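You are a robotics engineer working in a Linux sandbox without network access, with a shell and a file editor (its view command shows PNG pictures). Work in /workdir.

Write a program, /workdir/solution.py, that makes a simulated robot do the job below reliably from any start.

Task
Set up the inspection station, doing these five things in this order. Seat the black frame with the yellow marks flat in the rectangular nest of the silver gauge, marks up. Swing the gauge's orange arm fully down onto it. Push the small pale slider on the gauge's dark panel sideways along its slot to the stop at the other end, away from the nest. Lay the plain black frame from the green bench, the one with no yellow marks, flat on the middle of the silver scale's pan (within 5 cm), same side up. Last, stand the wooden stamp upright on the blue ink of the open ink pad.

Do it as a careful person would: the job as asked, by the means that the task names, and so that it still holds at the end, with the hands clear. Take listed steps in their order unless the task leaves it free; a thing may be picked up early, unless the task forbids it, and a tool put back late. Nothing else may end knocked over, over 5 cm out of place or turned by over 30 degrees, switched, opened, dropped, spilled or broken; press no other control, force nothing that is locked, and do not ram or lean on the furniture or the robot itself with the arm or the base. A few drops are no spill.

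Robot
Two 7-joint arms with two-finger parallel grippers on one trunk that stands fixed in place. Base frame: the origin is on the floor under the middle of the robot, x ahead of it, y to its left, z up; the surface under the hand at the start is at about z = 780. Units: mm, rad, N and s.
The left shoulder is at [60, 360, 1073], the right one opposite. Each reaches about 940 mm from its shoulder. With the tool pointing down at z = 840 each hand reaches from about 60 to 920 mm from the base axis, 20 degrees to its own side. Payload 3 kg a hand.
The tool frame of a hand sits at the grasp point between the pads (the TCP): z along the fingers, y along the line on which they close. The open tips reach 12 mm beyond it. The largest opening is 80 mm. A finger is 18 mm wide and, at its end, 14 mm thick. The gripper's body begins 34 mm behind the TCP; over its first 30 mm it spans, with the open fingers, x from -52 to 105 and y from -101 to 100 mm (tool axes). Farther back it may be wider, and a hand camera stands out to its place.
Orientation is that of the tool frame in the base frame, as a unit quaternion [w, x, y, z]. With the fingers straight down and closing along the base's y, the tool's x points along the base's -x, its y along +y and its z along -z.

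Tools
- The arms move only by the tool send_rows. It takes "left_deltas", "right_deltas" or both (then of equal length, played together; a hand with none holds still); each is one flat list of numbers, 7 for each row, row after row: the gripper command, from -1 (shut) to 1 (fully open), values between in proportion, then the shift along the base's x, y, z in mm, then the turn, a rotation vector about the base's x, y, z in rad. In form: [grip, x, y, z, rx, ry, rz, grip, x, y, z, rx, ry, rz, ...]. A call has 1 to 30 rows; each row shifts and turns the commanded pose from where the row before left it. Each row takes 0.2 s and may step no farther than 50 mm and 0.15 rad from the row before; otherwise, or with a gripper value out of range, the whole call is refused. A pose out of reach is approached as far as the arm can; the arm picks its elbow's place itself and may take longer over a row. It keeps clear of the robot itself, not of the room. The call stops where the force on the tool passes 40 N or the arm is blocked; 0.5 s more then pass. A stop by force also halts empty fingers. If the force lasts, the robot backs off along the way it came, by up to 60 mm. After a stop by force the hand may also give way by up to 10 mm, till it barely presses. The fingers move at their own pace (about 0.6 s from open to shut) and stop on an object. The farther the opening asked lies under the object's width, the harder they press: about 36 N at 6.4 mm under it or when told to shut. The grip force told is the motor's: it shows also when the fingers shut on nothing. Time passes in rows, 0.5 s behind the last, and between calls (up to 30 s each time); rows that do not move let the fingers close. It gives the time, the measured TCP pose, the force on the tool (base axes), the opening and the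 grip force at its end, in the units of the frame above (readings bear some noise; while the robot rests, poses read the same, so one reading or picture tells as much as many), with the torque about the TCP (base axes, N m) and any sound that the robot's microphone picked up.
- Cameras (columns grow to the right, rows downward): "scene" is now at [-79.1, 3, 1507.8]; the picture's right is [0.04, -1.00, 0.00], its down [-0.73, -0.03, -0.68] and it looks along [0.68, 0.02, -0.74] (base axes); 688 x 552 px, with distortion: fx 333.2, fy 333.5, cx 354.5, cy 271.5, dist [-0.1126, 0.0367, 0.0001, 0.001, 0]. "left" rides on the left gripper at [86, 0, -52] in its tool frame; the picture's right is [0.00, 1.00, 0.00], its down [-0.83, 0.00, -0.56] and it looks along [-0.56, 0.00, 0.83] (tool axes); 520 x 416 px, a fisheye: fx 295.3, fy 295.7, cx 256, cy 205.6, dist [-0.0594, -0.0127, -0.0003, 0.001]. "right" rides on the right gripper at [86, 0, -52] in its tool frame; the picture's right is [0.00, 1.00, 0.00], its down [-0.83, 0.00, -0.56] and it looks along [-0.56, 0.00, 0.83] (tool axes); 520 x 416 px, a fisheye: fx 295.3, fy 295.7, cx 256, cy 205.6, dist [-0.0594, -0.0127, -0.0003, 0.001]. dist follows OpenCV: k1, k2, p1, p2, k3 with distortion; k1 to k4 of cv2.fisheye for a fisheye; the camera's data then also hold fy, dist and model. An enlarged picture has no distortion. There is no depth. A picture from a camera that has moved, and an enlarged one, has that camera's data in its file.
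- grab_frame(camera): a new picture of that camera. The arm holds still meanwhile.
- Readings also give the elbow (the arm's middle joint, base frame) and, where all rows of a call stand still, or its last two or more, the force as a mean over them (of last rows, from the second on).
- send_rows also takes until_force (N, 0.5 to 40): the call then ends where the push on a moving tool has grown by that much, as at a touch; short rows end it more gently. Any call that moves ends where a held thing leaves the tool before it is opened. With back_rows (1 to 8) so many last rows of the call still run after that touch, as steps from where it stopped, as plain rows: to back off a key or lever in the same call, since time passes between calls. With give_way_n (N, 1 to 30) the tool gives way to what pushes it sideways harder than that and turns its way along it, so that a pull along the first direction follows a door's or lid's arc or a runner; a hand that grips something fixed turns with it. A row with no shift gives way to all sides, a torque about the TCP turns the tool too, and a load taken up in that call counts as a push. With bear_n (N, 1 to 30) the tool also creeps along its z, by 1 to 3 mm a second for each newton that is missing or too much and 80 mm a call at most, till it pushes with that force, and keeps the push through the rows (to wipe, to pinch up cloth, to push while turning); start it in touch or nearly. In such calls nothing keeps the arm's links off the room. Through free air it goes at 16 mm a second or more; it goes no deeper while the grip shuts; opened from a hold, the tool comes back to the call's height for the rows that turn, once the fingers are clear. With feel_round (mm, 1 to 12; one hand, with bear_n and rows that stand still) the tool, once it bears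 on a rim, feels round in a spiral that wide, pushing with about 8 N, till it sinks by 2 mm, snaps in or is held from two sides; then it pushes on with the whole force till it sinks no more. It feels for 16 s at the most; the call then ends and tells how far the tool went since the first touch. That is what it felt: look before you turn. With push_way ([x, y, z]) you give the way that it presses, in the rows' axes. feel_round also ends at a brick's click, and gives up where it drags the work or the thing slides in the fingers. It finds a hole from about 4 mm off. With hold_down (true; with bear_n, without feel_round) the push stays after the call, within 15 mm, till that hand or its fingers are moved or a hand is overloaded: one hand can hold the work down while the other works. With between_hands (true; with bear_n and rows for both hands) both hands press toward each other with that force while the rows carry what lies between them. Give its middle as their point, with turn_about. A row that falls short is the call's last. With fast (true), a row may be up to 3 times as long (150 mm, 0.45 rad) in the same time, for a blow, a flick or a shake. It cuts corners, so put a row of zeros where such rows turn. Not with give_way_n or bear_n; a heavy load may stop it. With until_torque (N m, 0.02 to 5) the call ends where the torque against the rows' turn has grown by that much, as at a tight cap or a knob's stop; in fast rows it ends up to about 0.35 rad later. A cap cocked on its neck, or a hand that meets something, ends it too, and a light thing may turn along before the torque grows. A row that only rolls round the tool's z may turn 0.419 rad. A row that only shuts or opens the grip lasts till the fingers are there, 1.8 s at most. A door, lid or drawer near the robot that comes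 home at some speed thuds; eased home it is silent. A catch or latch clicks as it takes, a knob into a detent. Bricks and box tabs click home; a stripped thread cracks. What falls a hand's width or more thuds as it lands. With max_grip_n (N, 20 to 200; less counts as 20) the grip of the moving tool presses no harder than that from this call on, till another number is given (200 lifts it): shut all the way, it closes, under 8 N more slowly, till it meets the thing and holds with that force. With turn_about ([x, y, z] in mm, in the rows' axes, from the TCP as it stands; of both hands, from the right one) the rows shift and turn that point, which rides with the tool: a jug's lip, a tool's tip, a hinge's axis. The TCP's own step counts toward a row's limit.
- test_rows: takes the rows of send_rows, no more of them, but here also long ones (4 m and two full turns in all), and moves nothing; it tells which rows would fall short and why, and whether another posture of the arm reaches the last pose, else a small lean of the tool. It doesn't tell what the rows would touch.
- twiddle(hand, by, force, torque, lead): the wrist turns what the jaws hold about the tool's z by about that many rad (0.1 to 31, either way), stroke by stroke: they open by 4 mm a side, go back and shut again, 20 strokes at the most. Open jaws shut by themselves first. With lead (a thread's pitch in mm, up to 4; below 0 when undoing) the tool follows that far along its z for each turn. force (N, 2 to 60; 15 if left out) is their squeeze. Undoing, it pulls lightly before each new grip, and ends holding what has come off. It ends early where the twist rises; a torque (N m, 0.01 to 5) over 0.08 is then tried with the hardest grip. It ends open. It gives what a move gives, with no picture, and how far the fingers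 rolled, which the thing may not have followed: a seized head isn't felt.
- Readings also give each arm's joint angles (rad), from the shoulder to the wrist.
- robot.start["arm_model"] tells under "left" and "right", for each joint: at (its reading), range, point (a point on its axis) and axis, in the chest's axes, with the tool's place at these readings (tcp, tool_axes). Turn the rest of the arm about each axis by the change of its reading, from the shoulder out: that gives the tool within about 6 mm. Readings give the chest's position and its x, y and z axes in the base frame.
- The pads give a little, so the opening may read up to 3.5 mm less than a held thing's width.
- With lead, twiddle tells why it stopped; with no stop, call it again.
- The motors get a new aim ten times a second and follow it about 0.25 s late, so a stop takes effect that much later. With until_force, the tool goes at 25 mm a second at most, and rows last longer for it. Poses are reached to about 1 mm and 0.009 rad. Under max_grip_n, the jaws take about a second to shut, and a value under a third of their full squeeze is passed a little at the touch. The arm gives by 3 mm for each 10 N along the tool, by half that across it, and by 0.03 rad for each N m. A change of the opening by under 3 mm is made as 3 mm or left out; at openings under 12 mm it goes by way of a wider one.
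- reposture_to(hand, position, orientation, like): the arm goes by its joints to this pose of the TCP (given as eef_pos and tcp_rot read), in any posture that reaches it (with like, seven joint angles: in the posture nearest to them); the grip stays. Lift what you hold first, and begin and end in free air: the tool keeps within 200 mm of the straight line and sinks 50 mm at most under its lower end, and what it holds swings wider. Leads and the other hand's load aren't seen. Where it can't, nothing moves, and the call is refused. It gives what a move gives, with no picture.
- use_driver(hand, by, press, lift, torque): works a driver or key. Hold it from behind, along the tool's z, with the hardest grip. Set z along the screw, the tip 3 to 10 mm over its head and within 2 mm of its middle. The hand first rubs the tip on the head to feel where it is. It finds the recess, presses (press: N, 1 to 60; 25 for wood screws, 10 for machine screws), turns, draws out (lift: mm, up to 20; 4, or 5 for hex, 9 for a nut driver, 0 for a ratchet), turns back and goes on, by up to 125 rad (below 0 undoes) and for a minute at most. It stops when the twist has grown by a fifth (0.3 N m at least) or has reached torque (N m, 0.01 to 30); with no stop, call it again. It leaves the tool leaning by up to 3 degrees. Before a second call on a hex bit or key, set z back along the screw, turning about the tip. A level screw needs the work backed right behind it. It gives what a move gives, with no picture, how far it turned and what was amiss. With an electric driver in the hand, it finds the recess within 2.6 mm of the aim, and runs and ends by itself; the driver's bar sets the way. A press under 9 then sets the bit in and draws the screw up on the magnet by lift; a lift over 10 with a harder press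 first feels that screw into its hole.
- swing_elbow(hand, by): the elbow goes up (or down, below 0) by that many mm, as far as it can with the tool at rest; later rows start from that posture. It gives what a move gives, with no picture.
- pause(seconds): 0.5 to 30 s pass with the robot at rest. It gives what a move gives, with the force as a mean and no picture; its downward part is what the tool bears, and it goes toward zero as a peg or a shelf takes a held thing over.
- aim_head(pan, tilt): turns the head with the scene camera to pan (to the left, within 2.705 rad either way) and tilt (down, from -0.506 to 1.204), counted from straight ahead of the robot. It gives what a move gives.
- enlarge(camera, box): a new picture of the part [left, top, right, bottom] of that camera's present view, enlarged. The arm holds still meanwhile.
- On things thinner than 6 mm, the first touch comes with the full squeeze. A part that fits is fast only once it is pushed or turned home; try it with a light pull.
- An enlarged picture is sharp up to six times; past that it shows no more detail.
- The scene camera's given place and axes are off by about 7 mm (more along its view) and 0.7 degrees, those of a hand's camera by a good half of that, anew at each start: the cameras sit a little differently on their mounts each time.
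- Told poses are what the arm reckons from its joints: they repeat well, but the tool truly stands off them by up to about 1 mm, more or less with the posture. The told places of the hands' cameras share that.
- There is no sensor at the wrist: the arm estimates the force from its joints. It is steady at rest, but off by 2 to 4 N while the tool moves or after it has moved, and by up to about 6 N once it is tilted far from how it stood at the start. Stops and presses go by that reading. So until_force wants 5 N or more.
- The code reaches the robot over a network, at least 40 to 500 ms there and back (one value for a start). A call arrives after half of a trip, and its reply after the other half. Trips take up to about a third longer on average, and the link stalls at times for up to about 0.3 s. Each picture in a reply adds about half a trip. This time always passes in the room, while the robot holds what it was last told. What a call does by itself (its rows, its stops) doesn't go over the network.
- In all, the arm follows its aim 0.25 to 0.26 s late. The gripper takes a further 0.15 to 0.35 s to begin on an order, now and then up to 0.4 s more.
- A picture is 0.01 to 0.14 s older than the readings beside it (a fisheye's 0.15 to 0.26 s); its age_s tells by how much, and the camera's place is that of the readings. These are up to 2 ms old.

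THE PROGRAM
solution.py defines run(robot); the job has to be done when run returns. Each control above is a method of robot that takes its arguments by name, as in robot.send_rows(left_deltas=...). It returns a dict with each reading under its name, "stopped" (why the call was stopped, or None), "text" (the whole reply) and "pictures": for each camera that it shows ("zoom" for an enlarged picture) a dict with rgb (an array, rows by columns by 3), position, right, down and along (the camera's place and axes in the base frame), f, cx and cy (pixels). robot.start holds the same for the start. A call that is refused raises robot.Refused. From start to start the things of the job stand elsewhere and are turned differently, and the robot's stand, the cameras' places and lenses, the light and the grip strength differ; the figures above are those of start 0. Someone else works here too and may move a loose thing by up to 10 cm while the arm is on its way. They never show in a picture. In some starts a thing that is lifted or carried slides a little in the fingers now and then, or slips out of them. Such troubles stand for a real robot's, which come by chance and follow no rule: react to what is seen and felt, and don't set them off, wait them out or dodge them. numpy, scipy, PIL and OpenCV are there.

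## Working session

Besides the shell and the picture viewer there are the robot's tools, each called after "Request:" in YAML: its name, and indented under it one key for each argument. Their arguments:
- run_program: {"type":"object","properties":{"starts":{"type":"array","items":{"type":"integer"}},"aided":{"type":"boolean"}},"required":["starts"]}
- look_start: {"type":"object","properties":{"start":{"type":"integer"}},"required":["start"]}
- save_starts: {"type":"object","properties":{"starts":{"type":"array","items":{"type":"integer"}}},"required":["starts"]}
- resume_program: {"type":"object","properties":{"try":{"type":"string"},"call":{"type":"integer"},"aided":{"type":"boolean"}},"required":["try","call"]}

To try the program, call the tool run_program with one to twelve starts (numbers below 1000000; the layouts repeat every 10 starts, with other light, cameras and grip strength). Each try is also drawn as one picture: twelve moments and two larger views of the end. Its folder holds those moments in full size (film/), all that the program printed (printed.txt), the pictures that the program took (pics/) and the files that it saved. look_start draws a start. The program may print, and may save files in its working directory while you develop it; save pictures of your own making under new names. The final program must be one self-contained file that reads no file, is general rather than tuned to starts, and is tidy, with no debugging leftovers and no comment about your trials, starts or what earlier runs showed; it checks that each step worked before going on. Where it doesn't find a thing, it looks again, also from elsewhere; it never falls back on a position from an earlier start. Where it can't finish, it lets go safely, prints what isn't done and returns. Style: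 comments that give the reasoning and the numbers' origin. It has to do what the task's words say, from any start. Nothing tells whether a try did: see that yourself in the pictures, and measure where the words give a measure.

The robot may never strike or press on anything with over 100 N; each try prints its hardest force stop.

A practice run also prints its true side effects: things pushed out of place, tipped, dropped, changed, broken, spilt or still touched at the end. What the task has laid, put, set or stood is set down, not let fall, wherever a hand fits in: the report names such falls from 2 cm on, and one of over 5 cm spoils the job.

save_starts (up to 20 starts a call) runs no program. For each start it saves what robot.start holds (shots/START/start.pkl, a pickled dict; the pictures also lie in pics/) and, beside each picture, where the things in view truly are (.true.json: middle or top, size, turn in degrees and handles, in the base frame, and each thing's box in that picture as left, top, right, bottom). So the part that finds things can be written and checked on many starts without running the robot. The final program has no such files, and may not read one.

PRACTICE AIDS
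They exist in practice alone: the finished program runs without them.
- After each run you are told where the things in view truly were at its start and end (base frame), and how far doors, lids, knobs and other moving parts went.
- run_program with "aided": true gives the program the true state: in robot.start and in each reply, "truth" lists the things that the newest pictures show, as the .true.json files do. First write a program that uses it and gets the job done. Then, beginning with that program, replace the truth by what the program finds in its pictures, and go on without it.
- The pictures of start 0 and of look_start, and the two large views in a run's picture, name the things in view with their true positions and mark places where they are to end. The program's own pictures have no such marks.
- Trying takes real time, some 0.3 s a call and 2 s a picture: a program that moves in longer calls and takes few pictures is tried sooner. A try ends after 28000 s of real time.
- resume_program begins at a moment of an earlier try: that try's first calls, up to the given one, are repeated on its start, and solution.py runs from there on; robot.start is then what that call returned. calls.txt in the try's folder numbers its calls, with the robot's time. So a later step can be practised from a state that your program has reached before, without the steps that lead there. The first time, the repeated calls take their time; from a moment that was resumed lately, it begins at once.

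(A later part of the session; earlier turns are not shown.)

Request:
run_program:
  starts: [100,101,102,103,104,105,106,107,108,109]
  aided: false

```text
start 100: the program ran to its end; ended at 342 s after 140 calls; force stops 0; side effects: none; picture: runs/020_start100/film.png
truly, at the start (base frame, mm): yellow-marked master frame middle [565.0, 70.0, 798.0], turned 162.0 degrees; gauge nest top [785.0, 92.0, 792.0], turned -90.0 degrees; gauge arm middle [922.0, 85.0, 935.0], turned to 85.0 degrees (shut 0.0, open 108.0); gauge switch middle [760.0, -62.0, 833.0], slid to 0.0 (shut 0.0, open 18.0); plastic frame middle [333.0, -229.0, 798.0], turned -39.0 degrees; kitchen scale pan top [838.0, -270.0, 798.0], turned -90.0 degrees; rubber stamp middle [260.0, -40.0, 819.0], turned 94.0 degrees; ink pad top [253.0, 65.0, 794.0], turned 7.0 degrees; blue wiping cloth middle [565.0, -320.0, 783.0], its own corners [[501.0, -263.0, 781.0], [500.0, -269.0, 783.0], [503.0, -269.0, 784.0], [506.0, -264.0, 786.0]], 27% lying open; offcut tin middle [550.0, 235.0, 797.0], turned -87.0 degrees; plastic offcut middle [515.0, 251.0, 787.0], turned -102.0 degrees; kitchen scale tare button middle [707.0, -344.0, 799.0], slid to -0.0 (shut 0.0, open 2.0); plastic offcut middle [551.0, 251.0, 787.0], turned -85.0 degrees; plastic offcut middle [500.0, -169.0, 783.0], turned -87.0 degrees; count key middle [487.0, -509.0, 824.0], slid to -0.0 (shut 0.0, open 5.0); sponge middle [670.0, -450.0, 796.0]
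truly, at the end (base frame, mm): yellow-marked master frame middle [785.0, 93.0, 810.0], turned -90.0 degrees; gauge nest top [785.0, 92.0, 792.0], turned -90.0 degrees; gauge arm middle [837.0, 85.0, 851.0], turned to -0.2 degrees (shut 0.0, open 108.0); gauge switch middle [760.0, -80.0, 833.0], slid to 18.0 (shut 0.0, open 18.0); plastic frame middle [838.0, -269.0, 816.0], turned -90.0 degrees; kitchen scale pan top [838.0, -270.0, 798.0], turned -90.0 degrees; rubber stamp middle [254.0, 66.0, 833.0], turned -173.0 degrees; ink pad top [253.0, 65.0, 794.0], turned 7.0 degrees; count key middle [487.0, -509.0, 824.0], slid to -0.0 (shut 0.0, open 5.0); zero key middle [487.0, -534.0, 824.0], slid to -0.0 (shut 0.0, open 5.0); hand brush middle [520.0, -810.0, 919.0], turned -87.0 degrees; black nipper handle middle [556.0, 393.0, 785.0], turned to 20.0 degrees (shut 0.0, open 20.0)
truly, parts that move: gauge arm turns from 0 (shut) to 108 (open) degrees: 85 at the start, -0.2 to 85 on the way, -0.2 at the end; gauge switch slides from 0 (shut) to 18 (open) mm: 0 at the start, 0 to 18 on the way, 18 at the end; kitchen scale tare button slides from 0 (shut) to 2 (open) mm: -0 at the start, -0 to -0 on the way, -0 at the end; count key slides from 0 (shut) to 5 (open) mm: -0 at the start, -0 to -0 on the way, -0 at the end; black nipper handle turns from 0 (shut) to 20 (open) degrees: 20 at the start, 20 to 20 on the way, 20 at the end; zero key slides from 0 (shut) to 5 (open) mm: -0 at the start, -0 to -0 on the way, -0 at the end; small spray bottle trigger turns from 0 (shut) to 20 (open) degrees: -0 at the start, -0 to -0 on the way, -0 at the end; top drawer slides from 0 (shut) to 380 (open) mm: 0 at the start, 0 to 0 on the way, 0 at the end
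Trouble: the left arm did not arrive (out of reach).
The inspection station is set up.

start 101: the program ran to its end; ended at 379 s after 162 calls; force stops 0; side effects: none; picture: runs/020_start101/film.png
truly, at the start (base frame, mm): yellow-marked master frame middle [581.0, -131.0, 798.0], turned -179.0 degrees; gauge nest top [785.0, -108.0, 792.0], turned -90.0 degrees; gauge arm middle [922.0, -115.0, 935.0], turned to 85.0 degrees (shut 0.0, open 108.0); gauge switch middle [760.0, -262.0, 833.0], slid to 0.0 (shut 0.0, open 18.0); plastic frame middle [315.0, -483.0, 798.0], turned -15.0 degrees; kitchen scale pan top [838.0, -470.0, 798.0], turned -90.0 degrees; rubber stamp middle [449.0, -333.0, 819.0], turned 95.0 degrees; ink pad top [382.0, 0.0, 794.0], turned 8.0 degrees; blue wiping cloth middle [565.0, -520.0, 783.0], its own corners [[501.0, -463.0, 781.0], [500.0, -469.0, 783.0], [503.0, -469.0, 784.0], [506.0, -464.0, 786.0]], 27% lying open; plastic offcut middle [500.0, -369.0, 783.0], turned -87.0 degrees; plastic offcut middle [549.0, -345.0, 783.0], turned -23.0 degrees; plastic offcut middle [510.0, -309.0, 783.0], turned -63.0 degrees; plastic offcut middle [589.0, -319.0, 783.0], turned -39.0 degrees; offcut tin middle [550.0, 35.0, 797.0], turned -87.0 degrees; kitchen scale tare button middle [707.0, -544.0, 799.0], slid to -0.0 (shut 0.0, open 2.0); plastic offcut middle [551.0, 51.0, 787.0], turned -85.0 degrees
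truly, at the end (base frame, mm): yellow-marked master frame middle [786.0, -108.0, 810.0], turned -90.0 degrees; gauge nest top [785.0, -108.0, 792.0], turned -90.0 degrees; gauge arm middle [837.0, -115.0, 851.0], turned to -0.2 degrees (shut 0.0, open 108.0); gauge switch middle [760.0, -280.0, 833.0], slid to 18.0 (shut 0.0, open 18.0); plastic frame middle [839.0, -470.0, 816.0], turned -90.0 degrees; kitchen scale pan top [838.0, -470.0, 798.0], turned -90.0 degrees; rubber stamp middle [382.0, -1.0, 833.0], turned -172.0 degrees; ink pad top [382.0, 0.0, 794.0], turned 8.0 degrees; stretch film roll middle [580.0, 760.0, 905.0], turned -90.0 degrees; count key middle [487.0, -709.0, 824.0], slid to -0.0 (shut 0.0, open 5.0); blue wiping cloth middle [565.0, -520.0, 783.0], its own corners [[501.0, -463.0, 781.0], [500.0, -469.0, 783.0], [503.0, -469.0, 784.0], [506.0, -464.0, 786.0]], 27% lying open; zero key middle [487.0, -734.0, 824.0], slid to -0.0 (shut 0.0, open 5.0)
truly, parts that move: gauge arm turns from 0 (shut) to 108 (open) degrees: 85 at the start, -0.2 to 85 on the way, -0.2 at the end; gauge switch slides from 0 (shut) to 18 (open) mm: 0 at the start, 0 to 18 on the way, 18 at the end; kitchen scale tare button slides from 0 (shut) to 2 (open) mm: -0 at the start, -0 to -0 on the way, -0 at the end; count key slides from 0 (shut) to 5 (open) mm: -0 at the start, -0 to -0 on the way, -0 at the end; zero key slides from 0 (shut) to 5 (open) mm: -0 at the start, -0 to -0 on the way, -0 at the end; black nipper handle turns from 0 (shut) to 20 (open) degrees: 20 at the start, 20 to 20 on the way, 20 at the end; small spray bottle trigger turns from 0 (shut) to 20 (open) degrees: -0 at the start, -0 to -0 on the way, -0 at the end; top drawer slides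 from 0 (shut) to 380 (open) mm: 0 at the start, 0 to 0 on the way, 0 at the end
Trouble: the marked frame may have moved.
Trouble: the right hand lost its hold.
The inspection station is set up.

start 102: the program ran to its end; ended at 346 s after 141 calls; force stops 0; side effects: none; picture: runs/020_start102/film.png
truly, at the start (base frame, mm): yellow-marked master frame middle [513.0, 37.0, 798.0], turned 168.0 degrees; gauge nest top [785.0, 92.0, 792.0], turned -90.0 degrees; gauge arm middle [922.0, 85.0, 935.0], turned to 85.0 degrees (shut 0.0, open 108.0); gauge switch middle [760.0, -62.0, 833.0], slid to 0.0 (shut 0.0, open 18.0); plastic frame middle [294.0, -235.0, 798.0], turned -120.0 degrees; kitchen scale pan top [838.0, -270.0, 798.0], turned -90.0 degrees; rubber stamp middle [310.0, 12.0, 819.0], turned -149.0 degrees; ink pad top [323.0, 369.0, 794.0], turned 165.0 degrees; plastic offcut middle [500.0, -169.0, 783.0], turned -87.0 degrees; plastic offcut middle [549.0, -145.0, 783.0], turned -23.0 degrees; plastic offcut middle [510.0, -109.0, 783.0], turned -63.0 degrees; blue wiping cloth middle [565.0, -320.0, 783.0], its own corners [[501.0, -263.0, 781.0], [500.0, -269.0, 783.0], [503.0, -269.0, 784.0], [506.0, -264.0, 786.0]], 27% lying open; offcut tin middle [550.0, 235.0, 797.0], turned -87.0 degrees; plastic offcut middle [551.0, 251.0, 787.0], turned -85.0 degrees; plastic offcut middle [533.0, 223.0, 787.0], turned -85.0 degrees; plastic offcut middle [515.0, 251.0, 787.0], turned -102.0 degrees
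truly, at the end (base frame, mm): yellow-marked master frame middle [784.0, 93.0, 810.0], turned -91.0 degrees; gauge nest top [785.0, 92.0, 792.0], turned -90.0 degrees; gauge arm middle [837.0, 85.0, 851.0], turned to -0.2 degrees (shut 0.0, open 108.0); gauge switch middle [760.0, -80.0, 833.0], slid to 18.0 (shut 0.0, open 18.0); plastic frame middle [838.0, -270.0, 816.0], turned -90.0 degrees; kitchen scale pan top [838.0, -270.0, 798.0], turned -90.0 degrees; rubber stamp middle [322.0, 369.0, 833.0], turned -15.0 degrees; ink pad top [323.0, 369.0, 794.0], turned 165.0 degrees; count key middle [487.0, -509.0, 824.0], slid to -0.0 (shut 0.0, open 5.0); zero key middle [487.0, -534.0, 824.0], slid to -0.0 (shut 0.0, open 5.0); hand brush middle [520.0, -810.0, 919.0], turned -87.0 degrees; black nipper handle middle [556.0, 393.0, 785.0], turned to 20.0 degrees (shut 0.0, open 20.0)
truly, parts that move: gauge arm turns from 0 (shut) to 108 (open) degrees: 85 at the start, -0.2 to 85 on the way, -0.2 at the end; gauge switch slides from 0 (shut) to 18 (open) mm: 0 at the start, 0 to 18 on the way, 18 at the end; kitchen scale tare button slides from 0 (shut) to 2 (open) mm: -0 at the start, -0 to -0 on the way, -0 at the end; black nipper handle turns from 0 (shut) to 20 (open) degrees: 20 at the start, 20 to 20 on the way, 20 at the end; count key slides from 0 (shut) to 5 (open) mm: -0 at the start, -0 to -0 on the way, -0 at the end; zero key slides from 0 (shut) to 5 (open) mm: -0 at the start, -0 to -0 on the way, -0 at the end; small spray bottle trigger turns from 0 (shut) to 20 (open) degrees: -0 at the start, -0 to -0 on the way, -0 at the end; top drawer slides from 0 (shut) to 380 (open) mm: 0 at the start, 0 to 0 on the way, 0 at the end
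Trouble: the left arm did not arrive (out of reach).
The inspection station is set up.

start 103: the program ran to its end; ended at 363 s after 143 calls; force stops 0; side effects: none; picture: runs/020_start103/film.png
truly, at the start (base frame, mm): yellow-marked master frame middle [456.0, -184.0, 798.0], turned 8.0 degrees; gauge nest top [785.0, -108.0, 792.0], turned -90.0 degrees; gauge arm middle [922.0, -115.0, 935.0], turned to 85.0 degrees (shut 0.0, open 108.0); gauge switch middle [760.0, -262.0, 833.0], slid to 0.0 (shut 0.0, open 18.0); plastic frame middle [376.0, -503.0, 798.0], turned -5.0 degrees; kitchen scale pan top [838.0, -470.0, 798.0], turned -90.0 degrees; rubber stamp middle [282.0, -218.0, 819.0], turned 44.0 degrees; ink pad top [293.0, 87.0, 794.0], turned -62.0 degrees; offcut tin middle [550.0, 35.0, 797.0], turned -87.0 degrees; sprue nippers middle [563.0, 151.0, 785.0], turned 6.0 degrees; black nipper handle middle [556.0, 193.0, 785.0], turned to 20.0 degrees (shut 0.0, open 20.0); ink pad middle [325.0, 104.0, 788.0], turned -62.0 degrees; plastic offcut middle [500.0, -369.0, 783.0], turned -87.0 degrees; blue wiping cloth middle [565.0, -520.0, 783.0], its own corners [[501.0, -463.0, 781.0], [500.0, -469.0, 783.0], [503.0, -469.0, 784.0], [506.0, -464.0, 786.0]], 27% lying open; plastic offcut middle [549.0, -345.0, 783.0], turned -23.0 degrees
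truly, at the end (base frame, mm): yellow-marked master frame middle [786.0, -107.0, 810.0], turned -90.0 degrees; gauge nest top [785.0, -108.0, 792.0], turned -90.0 degrees; gauge arm middle [837.0, -115.0, 851.0], turned to -0.2 degrees (shut 0.0, open 108.0); gauge switch middle [760.0, -280.0, 833.0], slid to 18.0 (shut 0.0, open 18.0); plastic frame middle [838.0, -471.0, 816.0], turned -90.0 degrees; kitchen scale pan top [838.0, -470.0, 798.0], turned -90.0 degrees; rubber stamp middle [294.0, 86.0, 833.0], turned 120.0 degrees; ink pad top [293.0, 87.0, 794.0], turned -62.0 degrees; stretch film roll middle [580.0, 760.0, 905.0], turned -90.0 degrees; count key middle [487.0, -709.0, 824.0], slid to -0.0 (shut 0.0, open 5.0); blue wiping cloth middle [565.0, -520.0, 783.0], its own corners [[501.0, -463.0, 781.0], [500.0, -469.0, 783.0], [503.0, -469.0, 784.0], [506.0, -464.0, 786.0]], 27% lying open; zero key middle [487.0, -734.0, 824.0], slid to -0.0 (shut 0.0, open 5.0)
truly, parts that move: gauge arm turns from 0 (shut) to 108 (open) degrees: 85 at the start, -0.2 to 85.1 on the way, -0.2 at the end; gauge switch slides from 0 (shut) to 18 (open) mm: 0 at the start, 0 to 18 on the way, 18 at the end; black nipper handle turns from 0 (shut) to 20 (open) degrees: 20 at the start, 20 to 20 on the way, 20 at the end; count key slides from 0 (shut) to 5 (open) mm: -0 at the start, -0 to -0 on the way, -0 at the end; zero key slides from 0 (shut) to 5 (open) mm: -0 at the start, -0 to -0 on the way, -0 at the end; kitchen scale tare button slides from 0 (shut) to 2 (open) mm: -0 at the start, -0 to -0 on the way, -0 at the end; top drawer slides from 0 (shut) to 380 (open) mm: 0 at the start, 0 to 0 on the way, 0 at the end; small spray bottle trigger turns from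 0 (shut) to 20 (open) degrees: -0 at the start, -0 to -0 on the way, -0 at the end
Trouble: the marked frame may have moved.
The inspection station is set up.

start 104: the program ran to its end; ended at 339 s after 139 calls; force stops 0; side effects: none; picture: runs/020_start104/film.png
truly, at the start (base frame, mm): yellow-marked master frame middle [521.0, -144.0, 798.0], turned -167.0 degrees; gauge nest top [785.0, -108.0, 792.0], turned -90.0 degrees; gauge arm middle [922.0, -115.0, 935.0], turned to 85.0 degrees (shut 0.0, open 108.0); gauge switch middle [760.0, -262.0, 833.0], slid to 0.0 (shut 0.0, open 18.0); plastic frame middle [337.0, -371.0, 798.0], turned -150.0 degrees; kitchen scale pan top [838.0, -470.0, 798.0], turned -90.0 degrees; rubber stamp middle [285.0, 3.0, 819.0], turned 122.0 degrees; ink pad top [257.0, 236.0, 794.0], turned 171.0 degrees; plastic offcut middle [510.0, -309.0, 783.0], turned -63.0 degrees; plastic offcut middle [500.0, -369.0, 783.0], turned -87.0 degrees; offcut tin middle [550.0, 35.0, 797.0], turned -87.0 degrees
truly, at the end (base frame, mm): yellow-marked master frame middle [786.0, -107.0, 810.0], turned -91.0 degrees; gauge nest top [785.0, -108.0, 792.0], turned -90.0 degrees; gauge arm middle [837.0, -115.0, 851.0], turned to -0.2 degrees (shut 0.0, open 108.0); gauge switch middle [760.0, -280.0, 833.0], slid to 18.0 (shut 0.0, open 18.0); plastic frame middle [837.0, -471.0, 816.0], turned -90.0 degrees; kitchen scale pan top [838.0, -470.0, 798.0], turned -90.0 degrees; rubber stamp middle [255.0, 235.0, 833.0], turned 171.0 degrees; ink pad top [257.0, 236.0, 794.0], turned 171.0 degrees; stretch film roll middle [580.0, 760.0, 905.0], turned -90.0 degrees; count key middle [487.0, -709.0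, 824.0], slid to -0.0 (shut 0.0, open 5.0); blue wiping cloth middle [565.0, -520.0, 783.0], its own corners [[501.0, -463.0, 781.0], [500.0, -469.0, 783.0], [503.0, -469.0, 784.0], [506.0, -464.0, 786.0]], 27% lying open
truly, parts that move: gauge arm turns from 0 (shut) to 108 (open) degrees: 85 at the start, -0.2 to 85 on the way, -0.2 at the end; gauge switch slides from 0 (shut) to 18 (open) mm: 0 at the start, 0 to 18 on the way, 18 at the end; count key slides from 0 (shut) to 5 (open) mm: -0 at the start, -0 to -0 on the way, -0 at the end; zero key slides from 0 (shut) to 5 (open) mm: -0 at the start, -0 to -0 on the way, -0 at the end; kitchen scale tare button slides from 0 (shut) to 2 (open) mm: -0 at the start, -0 to -0 on the way, -0 at the end; black nipper handle turns from 0 (shut) to 20 (open) degrees: 20 at the start, 20 to 20 on the way, 20 at the end; small spray bottle trigger turns from 0 (shut) to 20 (open) degrees: -0 at the start, -0 to -0 on the way, -0 at the end; top drawer slides from 0 (shut) to 380 (open) mm: 0 at the start, 0 to 0 on the way, 0 at the end
The inspection station is set up.

start 105: the program ran to its end; ended at 448 s after 155 calls; force stops 0; side effects: none; picture: runs/020_start105/film.png
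truly, at the start (base frame, mm): yellow-marked master frame middle [567.0, 24.0, 798.0], turned 13.0 degrees; gauge nest top [785.0, 92.0, 792.0], turned -90.0 degrees; gauge arm middle [922.0, 85.0, 935.0], turned to 85.0 degrees (shut 0.0, open 108.0); gauge switch middle [760.0, -62.0, 833.0], slid to 0.0 (shut 0.0, open 18.0); plastic frame middle [301.0, -321.0, 798.0], turned 19.0 degrees; kitchen scale pan top [838.0, -270.0, 798.0], turned -90.0 degrees; rubber stamp middle [398.0, -124.0, 819.0], turned 87.0 degrees; ink pad top [350.0, 387.0, 794.0], turned 87.0 degrees; plastic offcut middle [500.0, -169.0, 783.0], turned -87.0 degrees; plastic offcut middle [549.0, -145.0, 783.0], turned -23.0 degrees; plastic offcut middle [587.0, 251.0, 787.0], turned -69.0 degrees; offcut tin middle [550.0, 235.0, 797.0], turned -87.0 degrees; plastic offcut middle [569.0, 223.0, 787.0], turned -83.0 degrees; plastic offcut middle [551.0, 251.0, 787.0], turned -85.0 degrees; plastic offcut middle [510.0, -109.0, 783.0], turned -63.0 degrees; plastic offcut middle [589.0, -119.0, 783.0], turned -39.0 degrees
truly, at the end (base frame, mm): yellow-marked master frame middle [786.0, 91.0, 810.0], turned -90.0 degrees; gauge nest top [785.0, 92.0, 792.0], turned -90.0 degrees; gauge arm middle [837.0, 85.0, 851.0], turned to -0.2 degrees (shut 0.0, open 108.0); gauge switch middle [760.0, -80.0, 833.0], slid to 18.0 (shut 0.0, open 18.0); plastic frame middle [837.0, -272.0, 816.0], turned -90.0 degrees; kitchen scale pan top [838.0, -270.0, 798.0], turned -90.0 degrees; rubber stamp middle [349.0, 388.0, 833.0], turned 87.0 degrees; ink pad top [350.0, 387.0, 794.0], turned 87.0 degrees; count key middle [487.0, -509.0, 824.0], slid to -0.0 (shut 0.0, open 5.0); hand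 brush middle [520.0, -810.0, 919.0], turned -87.0 degrees; black nipper handle middle [556.0, 393.0, 785.0], turned to 20.0 degrees (shut 0.0, open 20.0)
truly, parts that move: gauge arm turns from 0 (shut) to 108 (open) degrees: 85 at the start, -0.2 to 85 on the way, -0.2 at the end; gauge switch slides from 0 (shut) to 18 (open) mm: 0 at the start, 0 to 18 on the way, 18 at the end; kitchen scale tare button slides from 0 (shut) to 2 (open) mm: -0 at the start, -0 to -0 on the way, -0 at the end; black nipper handle turns from 0 (shut) to 20 (open) degrees: 20 at the start, 20 to 20 on the way, 20 at the end; count key slides from 0 (shut) to 5 (open) mm: -0 at the start, -0 to -0 on the way, -0 at the end; zero key slides from 0 (shut) to 5 (open) mm: -0 at the start, -0 to -0 on the way, -0 at the end; small spray bottle trigger turns from 0 (shut) to 20 (open) degrees: -0 at the start, -0 to -0 on the way, -0 at the end; top drawer slides from 0 (shut) to 380 (open) mm: 0 at the start, 0 to 0 on the way, 0 at the end
Trouble: the plain frame may have moved.
The inspection station is set up.

start 106: the program ran to its end; ended at 473 s after 176 calls; force stops 0; side effects: none; picture: runs/020_start106/film.png
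truly, at the start (base frame, mm): yellow-marked master frame middle [436.0, 61.0, 798.0], turned 91.0 degrees; gauge nest top [785.0, 92.0, 792.0], turned -90.0 degrees; gauge arm middle [922.0, 85.0, 935.0], turned to 85.0 degrees (shut 0.0, open 108.0); gauge switch middle [760.0, -62.0, 833.0], slid to 0.0 (shut 0.0, open 18.0); plastic frame middle [295.0, -274.0, 798.0], turned 55.0 degrees; kitchen scale pan top [838.0, -270.0, 798.0], turned -90.0 degrees; rubber stamp middle [345.0, 211.0, 819.0], turned -118.0 degrees; ink pad top [374.0, 393.0, 794.0], turned 98.0 degrees; offcut tin middle [550.0, 235.0, 797.0], turned -87.0 degrees; plastic offcut middle [551.0, 251.0, 787.0], turned -85.0 degrees; plastic offcut middle [515.0, 251.0, 787.0], turned -102.0 degrees; plastic offcut middle [587.0, 251.0, 787.0], turned -69.0 degrees; plastic offcut middle [500.0, -169.0, 783.0], turned -87.0 degrees; plastic offcut middle [533.0, 223.0, 787.0], turned -85.0 degrees; blue wiping cloth middle [565.0, -320.0, 783.0], its own corners [[501.0, -263.0, 781.0], [500.0, -269.0, 783.0], [503.0, -269.0, 784.0], [506.0, -264.0, 786.0]], 27% lying open; sprue nippers middle [563.0, 351.0, 785.0], turned 6.0 degrees
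truly, at the end (base frame, mm): yellow-marked master frame middle [786.0, 91.0, 810.0], turned -90.0 degrees; gauge nest top [785.0, 92.0, 792.0], turned -90.0 degrees; gauge arm middle [837.0, 85.0, 851.0], turned to -0.2 degrees (shut 0.0, open 108.0); gauge switch middle [760.0, -80.0, 833.0], slid to 18.0 (shut 0.0, open 18.0); plastic frame middle [838.0, -270.0, 816.0], turned -90.0 degrees; kitchen scale pan top [838.0, -270.0, 798.0], turned -90.0 degrees; rubber stamp middle [374.0, 394.0, 833.0], turned -81.0 degrees; ink pad top [374.0, 393.0, 794.0], turned 98.0 degrees; count key middle [487.0, -509.0, 824.0], slid to -0.0 (shut 0.0, open 5.0); hand brush middle [520.0, -810.0, 919.0], turned -87.0 degrees; black nipper handle middle [556.0, 393.0, 785.0], turned to 20.0 degrees (shut 0.0, open 20.0); ink pad middle [338.0, 388.0, 788.0], turned 98.0 degrees
truly, parts that move: gauge arm turns from 0 (shut) to 108 (open) degrees: 85 at the start, -0.2 to 85 on the way, -0.2 at the end; gauge switch slides from 0 (shut) to 18 (open) mm: 0 at the start, 0 to 18 on the way, 18 at the end; kitchen scale tare button slides from 0 (shut) to 2 (open) mm: -0 at the start, -0 to -0 on the way, -0 at the end; count key slides from 0 (shut) to 5 (open) mm: -0 at the start, -0 to -0 on the way, -0 at the end; black nipper handle turns from 0 (shut) to 20 (open) degrees: 20 at the start, 20 to 20 on the way, 20 at the end; zero key slides from 0 (shut) to 5 (open) mm: -0 at the start, -0 to -0 on the way, -0 at the end; small spray bottle trigger turns from 0 (shut) to 20 (open) degrees: -0 at the start, -0 to -0 on the way, -0 at the end; top drawer slides from 0 (shut) to 380 (open) mm: 0 at the start, 0 to 0 on the way, 0 at the end
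Trouble: the left hand lost its hold.
Trouble: the left hand lost its hold.
The inspection station is set up.

start 107: the program ran to its end; ended at 339 s after 129 calls; force stops 0; side effects: none; picture: runs/020_start107/film.png
truly, at the start (base frame, mm): yellow-marked master frame middle [415.0, -296.0, 798.0], turned -92.0 degrees; gauge nest top [785.0, -158.0, 792.0], turned -90.0 degrees; gauge arm middle [922.0, -165.0, 935.0], turned to 85.0 degrees (shut 0.0, open 108.0); gauge switch middle [760.0, -312.0, 833.0], slid to 0.0 (shut 0.0, open 18.0); plastic frame middle [395.0, -535.0, 798.0], turned -179.0 degrees; kitchen scale pan top [838.0, -520.0, 798.0], turned -90.0 degrees; rubber stamp middle [270.0, -202.0, 819.0], turned 49.0 degrees; ink pad top [387.0, -76.0, 794.0], turned -13.0 degrees; offcut tin middle [550.0, -15.0, 797.0], turned -87.0 degrees; ink pad middle [395.0, -41.0, 788.0], turned -13.0 degrees; plastic offcut middle [500.0, -419.0, 783.0], turned -87.0 degrees; sprue nippers middle [563.0, 102.0, 785.0], turned 6.0 degrees; blue wiping cloth middle [565.0, -570.0, 783.0], its own corners [[501.0, -513.0, 781.0], [500.0, -519.0, 783.0], [503.0, -519.0, 784.0], [506.0, -514.0, 786.0]], 27% lying open; plastic offcut middle [510.0, -359.0, 783.0], turned -63.0 degrees; plastic offcut middle [549.0, -395.0, 783.0], turned -23.0 degrees; black nipper handle middle [556.0, 143.0, 785.0], turned to 20.0 degrees (shut 0.0, open 20.0)
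truly, at the end (base frame, mm): yellow-marked master frame middle [787.0, -157.0, 810.0], turned -90.0 degrees; gauge nest top [785.0, -158.0, 792.0], turned -90.0 degrees; gauge arm middle [837.0, -165.0, 851.0], turned to -0.2 degrees (shut 0.0, open 108.0); gauge switch middle [760.0, -330.0, 833.0], slid to 18.0 (shut 0.0, open 18.0); plastic frame middle [837.0, -520.0, 816.0], turned -90.0 degrees; kitchen scale pan top [838.0, -520.0, 798.0], turned -90.0 degrees; rubber stamp middle [386.0, -76.0, 833.0], turned -13.0 degrees; ink pad top [387.0, -76.0, 794.0], turned -13.0 degrees; stretch film roll middle [580.0, 710.0, 905.0], turned -90.0 degrees; plastic offcut middle [500.0, -419.0, 783.0], turned -87.0 degrees; blue wiping cloth middle [565.0, -570.0, 783.0], its own corners [[501.0, -513.0, 781.0], [500.0, -519.0, 783.0], [503.0, -519.0, 784.0], [506.0, -514.0, 786.0]], 27% lying open; plastic offcut middle [549.0, -395.0, 783.0], turned -23.0 degrees; emergency stop knob middle [748.0, 575.0, 860.0], slid to 0.0 (shut 0.0, open 7.0); plastic offcut middle [510.0, -359.0, 783.0], turned -63.0 degrees
truly, parts that move: gauge arm turns from 0 (shut) to 108 (open) degrees: 85 at the start, -0.2 to 85 on the way, -0.2 at the end; gauge switch slides from 0 (shut) to 18 (open) mm: 0 at the start, 0 to 18 on the way, 18 at the end; black nipper handle turns from 0 (shut) to 20 (open) degrees: 20 at the start, 20 to 20 on the way, 20 at the end; count key slides from 0 (shut) to 5 (open) mm: -0 at the start, -0 to -0 on the way, -0 at the end; emergency stop knob slides from 0 (shut) to 7 (open) mm: 0 at the start, 0 to 0 on the way, 0 at the end; zero key slides from 0 (shut) to 5 (open) mm: -0 at the start, -0 to -0 on the way, -0 at the end; top drawer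 slides from 0 (shut) to 380 (open) mm: 0 at the start, 0 to 0 on the way, 0 at the end; kitchen scale tare button slides from 0 (shut) to 2 (open) mm: -0 at the start, -0 to -0 on the way, -0 at the end
The inspection station is set up.

start 108: the program ran to its end; ended at 352 s after 139 calls; force stops 0; side effects: none; picture: runs/020_start108/film.png
truly, at the start (base frame, mm): yellow-marked master frame middle [540.0, 257.0, 798.0], turned -90.0 degrees; gauge nest top [785.0, 292.0, 792.0], turned -90.0 degrees; gauge arm middle [922.0, 285.0, 935.0], turned to 85.0 degrees (shut 0.0, open 108.0); gauge switch middle [760.0, 138.0, 833.0], slid to 0.0 (shut 0.0, open 18.0); plastic frame middle [301.0, -85.0, 798.0], turned 28.0 degrees; kitchen scale pan top [838.0, -70.0, 798.0], turned -90.0 degrees; rubber stamp middle [395.0, 290.0, 819.0], turned -52.0 degrees; ink pad top [290.0, 511.0, 794.0], turned 13.0 degrees; plastic offcut middle [549.0, 55.0, 783.0], turned -23.0 degrees; plastic offcut middle [500.0, 31.0, 783.0], turned -87.0 degrees; plastic offcut middle [589.0, 81.0, 783.0], turned -39.0 degrees; blue wiping cloth middle [565.0, -120.0, 783.0], its own corners [[501.0, -63.0, 781.0], [500.0, -69.0, 783.0], [503.0, -69.0, 784.0], [506.0, -64.0, 786.0]], 27% lying open; plastic offcut middle [510.0, 91.0, 783.0], turned -63.0 degrees; kitchen scale tare button middle [707.0, -144.0, 799.0], slid to -0.0 (shut 0.0, open 2.0); sponge middle [670.0, -250.0, 796.0]; plastic offcut middle [515.0, 451.0, 787.0], turned -102.0 degrees
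truly, at the end (base frame, mm): yellow-marked master frame middle [786.0, 293.0, 810.0], turned -90.0 degrees; gauge nest top [785.0, 292.0, 792.0], turned -90.0 degrees; gauge arm middle [837.0, 285.0, 851.0], turned to -0.2 degrees (shut 0.0, open 108.0); gauge switch middle [760.0, 120.0, 833.0], slid to 18.0 (shut 0.0, open 18.0); plastic frame middle [838.0, -71.0, 816.0], turned -90.0 degrees; kitchen scale pan top [838.0, -70.0, 798.0], turned -90.0 degrees; rubber stamp middle [289.0, 511.0, 833.0], turned 13.0 degrees; ink pad top [290.0, 511.0, 794.0], turned 13.0 degrees; hand brush middle [520.0, -610.0, 919.0], turned -87.0 degrees; zero key middle [487.0, -334.0, 824.0], slid to -0.0 (shut 0.0, open 5.0); plastic offcut middle [515.0, 451.0, 787.0], turned -102.0 degrees; offcut tin middle [550.0, 435.0, 797.0], turned -87.0 degrees; sprue nippers middle [563.0, 552.0, 785.0], turned 6.0 degrees; plastic offcut middle [551.0, 451.0, 787.0], turned -85.0 degrees; plastic offcut middle [533.0, 423.0, 787.0], turned -85.0 degrees; count key middle [487.0, -309.0, 824.0], slid to -0.0 (shut 0.0, open 5.0)
truly, parts that move: gauge arm turns from 0 (shut) to 108 (open) degrees: 85 at the start, -0.2 to 85 on the way, -0.2 at the end; gauge switch slides from 0 (shut) to 18 (open) mm: 0 at the start, 0 to 18 on the way, 18 at the end; kitchen scale tare button slides from 0 (shut) to 2 (open) mm: -0 at the start, -0 to -0 on the way, -0 at the end; zero key slides from 0 (shut) to 5 (open) mm: -0 at the start, -0 to -0 on the way, -0 at the end; count key slides from 0 (shut) to 5 (open) mm: -0 at the start, -0 to -0 on the way, -0 at the end; black nipper handle turns from 0 (shut) to 20 (open) degrees: 20 at the start, 20 to 20 on the way, 20 at the end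; top drawer slides from 0 (shut) to 380 (open) mm: 0 at the start, 0 to 0 on the way, 0 at the end; small spray bottle trigger turns from 0 (shut) to 20 (open) degrees: -0 at the start, -0 to -0 on the way, -0 at the end
The inspection station is set up.

start 109: the program ran to its end; ended at 338 s after 139 calls; force stops 0; side effects: none; picture: runs/020_start109/film.png
truly, at the start (base frame, mm): yellow-marked master frame middle [553.0, -166.0, 798.0], turned 1.0 degrees; gauge nest top [785.0, -108.0, 792.0], turned -90.0 degrees; gauge arm middle [922.0, -115.0, 935.0], turned to 85.0 degrees (shut 0.0, open 108.0); gauge switch middle [760.0, -262.0, 833.0], slid to 0.0 (shut 0.0, open 18.0); plastic frame middle [344.0, -303.0, 798.0], turned 176.0 degrees; kitchen scale pan top [838.0, -470.0, 798.0], turned -90.0 degrees; rubber stamp middle [296.0, -116.0, 819.0], turned 92.0 degrees; ink pad top [260.0, 238.0, 794.0], turned -121.0 degrees; plastic offcut middle [500.0, -369.0, 783.0], turned -87.0 degrees; plastic offcut middle [510.0, -309.0, 783.0], turned -63.0 degrees; plastic offcut middle [549.0, -345.0, 783.0], turned -23.0 degrees; offcut tin middle [550.0, 35.0, 797.0], turned -87.0 degrees
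truly, at the end (base frame, mm): yellow-marked master frame middle [787.0, -106.0, 810.0], turned -90.0 degrees; gauge nest top [785.0, -108.0, 792.0], turned -90.0 degrees; gauge arm middle [837.0, -115.0, 851.0], turned to -0.2 degrees (shut 0.0, open 108.0); gauge switch middle [760.0, -280.0, 833.0], slid to 18.0 (shut 0.0, open 18.0); plastic frame middle [839.0, -472.0, 816.0], turned -90.0 degrees; kitchen scale pan top [838.0, -470.0, 798.0], turned -90.0 degrees; rubber stamp middle [259.0, 239.0, 833.0], turned 58.0 degrees; ink pad top [260.0, 238.0, 794.0], turned -121.0 degrees; stretch film roll middle [580.0, 760.0, 905.0], turned -90.0 degrees; count key middle [487.0, -709.0, 824.0], slid to -0.0 (shut 0.0, open 5.0); blue wiping cloth middle [565.0, -520.0, 783.0], its own corners [[501.0, -463.0, 781.0], [500.0, -469.0, 783.0], [503.0, -469.0, 784.0], [506.0, -464.0, 786.0]], 27% lying open
truly, parts that move: gauge arm turns from 0 (shut) to 108 (open) degrees: 85 at the start, -0.2 to 85 on the way, -0.2 at the end; gauge switch slides from 0 (shut) to 18 (open) mm: 0 at the start, 0 to 18 on the way, 18 at the end; count key slides from 0 (shut) to 5 (open) mm: -0 at the start, -0 to -0 on the way, -0 at the end; zero key slides from 0 (shut) to 5 (open) mm: -0 at the start, -0 to -0 on the way, -0 at the end; kitchen scale tare button slides from 0 (shut) to 2 (open) mm: -0 at the start, -0 to -0 on the way, -0 at the end; top drawer slides from 0 (shut) to 380 (open) mm: 0 at the start, 0 to 0 on the way, 0 at the end; black nipper handle turns from 0 (shut) to 20 (open) degrees: 20 at the start, 20 to 20 on the way, 20 at the end; small spray bottle trigger turns from 0 (shut) to 20 (open) degrees: -0 at the start, -0 to -0 on the way, -0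 at the end
The inspection station is set up.
```

View /workdir/runs/020_start106/film.png

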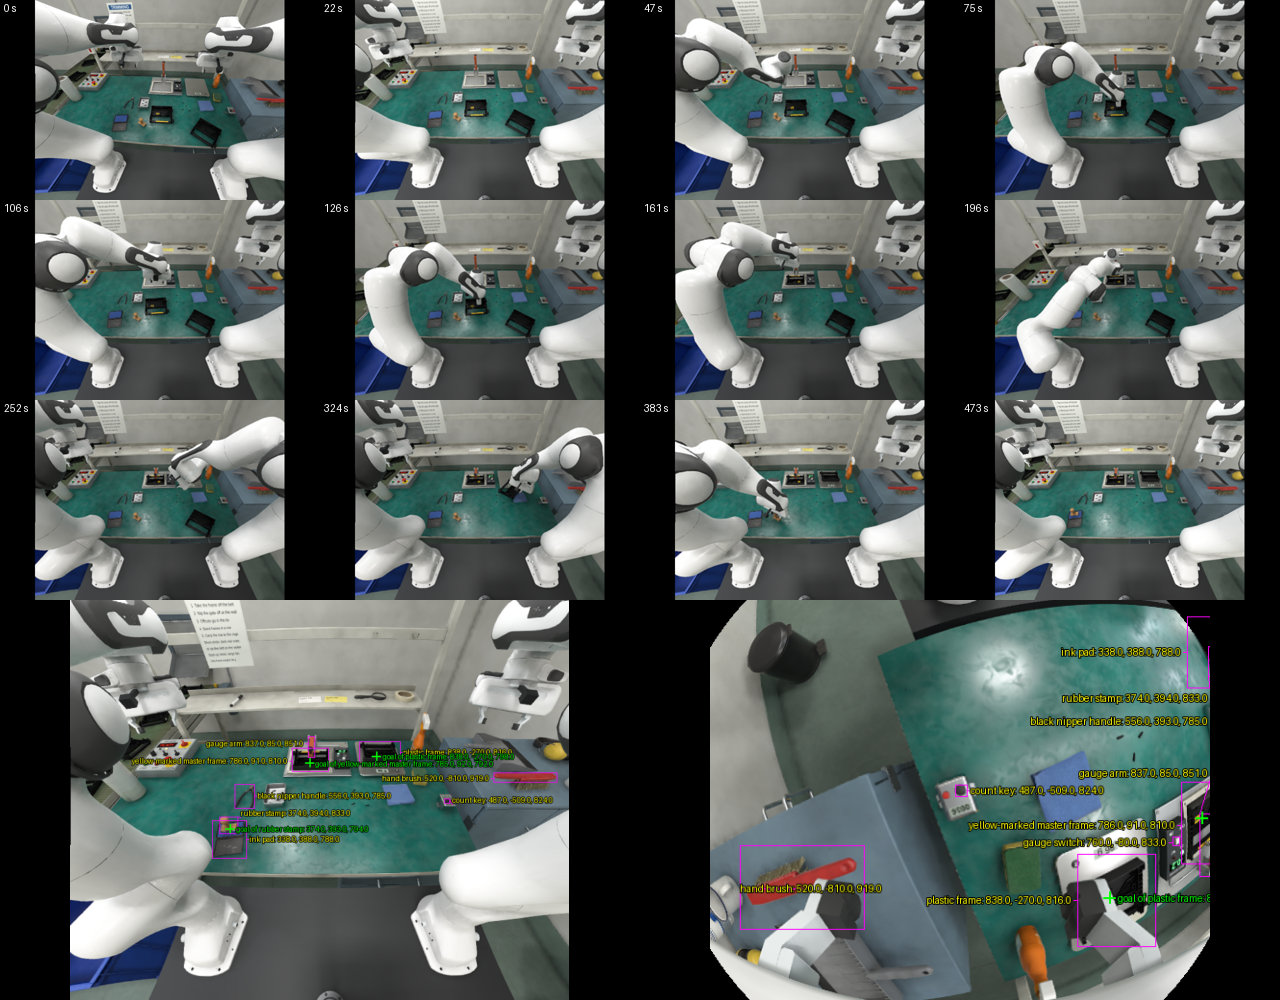

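```bash
cd /workdir && mkdir -p w/old && cp -r src w/old/src_020 && cp solution.py w/old/solution_020.py; ls runs/020_start100; head -c 2500 runs/020_start100/calls.txt; echo; grep -n -i "stop\|short\|thud\|left the" runs/020_start10[0126]/calls.txt | cut -c1-300 | head -40
```

```text
calls.txt
film
film.png
pics
printed.txt
solution.py
1 2.8 s send_rows
2 5.2 s send_rows
3 6.5 s aim_head
4 6.6 s grab_frame
5 13.6 s send_rows
6 13.6 s grab_frame
7 21.0 s send_rows
8 21.1 s grab_frame
9 31.3 s send_rows
10 31.4 s grab_frame
11 36.6 s send_rows
12 36.7 s grab_frame
13 43.5 s send_rows
14 44.9 s send_rows
15 45.0 s grab_frame
16 51.5 s send_rows
17 51.6 s grab_frame
18 55.1 s send_rows
19 55.2 s grab_frame
20 58.3 s test_rows
21 64.1 s send_rows
22 66.5 s send_rows
23 66.5 s grab_frame
24 67.8 s send_rows
25 70.5 s send_rows
26 71.8 s send_rows
27 73.6 s send_rows
28 73.7 s grab_frame
29 80.5 s send_rows
30 83.2 s send_rows
31 83.3 s grab_frame
32 85.5 s send_rows
33 85.5 s grab_frame
34 87.1 s send_rows
35 89.1 s send_rows
36 90.8 s send_rows
37 92.8 s send_rows
38 95.0 s send_rows
39 99.2 s send_rows
40 99.3 s grab_frame
41 102.0 s send_rows
42 102.1 s grab_frame
43 106.3 s send_rows
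44 107.5 s send_rows
45 107.5 s grab_frame
46 115.8 s send_rows
47 119.1 s send_rows
48 119.2 s grab_frame
49 127.2 s send_rows
50 130.8 s send_rows
51 132.8 s send_rows
52 139.3 s send_rows
53 143.1 s send_rows
54 147.9 s send_rows
55 149.8 s send_rows
56 152.5 s send_rows
57 153.9 s send_rows
58 156.3 s send_rows
59 157.7 s send_rows
60 162.3 s send_rows
61 162.4 s grab_frame
62 168.6 s send_rows
63 173.2 s send_rows
64 173.2 s grab_frame
65 178.9 s send_rows
66 179.0 s grab_frame
67 185.6 s send_rows
68 187.4 s send_rows
69 187.5 s grab_frame
70 194.2 s send_rows
71 194.3 s grab_frame
72 201.0 s send_rows
73 202.9 s send_rows
74 205.5 s send_rows
75 207.7 s send_rows
76 209.9 s send_rows
77 211.9 s send_rows
78 217.7 s send_rows
79 217.8 s grab_frame
80 222.7 s send_rows
81 222.7 s grab_frame
82 226.6 s send_rows
83 226.7 s grab_frame
84 230.3 s test_rows
85 234.3 s send_rows
86 236.5 s send_rows
87 236.6 s grab_frame
88 237.9 s send_rows
89 240.5 s send_rows
90 241.7 s send_rows
91 243.6 s send_rows
92 243.6 s grab_frame
93 250.3 s send_rows
94 251.3 s send_rows
95 251.4 s grab_frame
96 253.5 s send_rows
97 253.6 s grab_frame
98 254.9 s send_rows
99 256.8 s send_rows
100 258.2 s send_rows
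101 260.2 s send_rows
102 262.4 s send_rows
103 267.8 s send_rows
104 267.9 s grab_frame
105 269.6 s send_rows
106 269.6 s grab_frame
107 273.3 s send_rows
108 274.5 s send_rows
109 274.6 s grab_frame
110 280.3 s send_rows
111 284.7 s send_rows
112 284.8 s grab_frame
113 286.8 s send_rows
114 286.9 s grab_frame
115 287.8 s test_rows
116 290.8 s send_rows
117 292.8 s send_rows
118 292.9 s grab_frame
119 294.1 s send_rows
1
```

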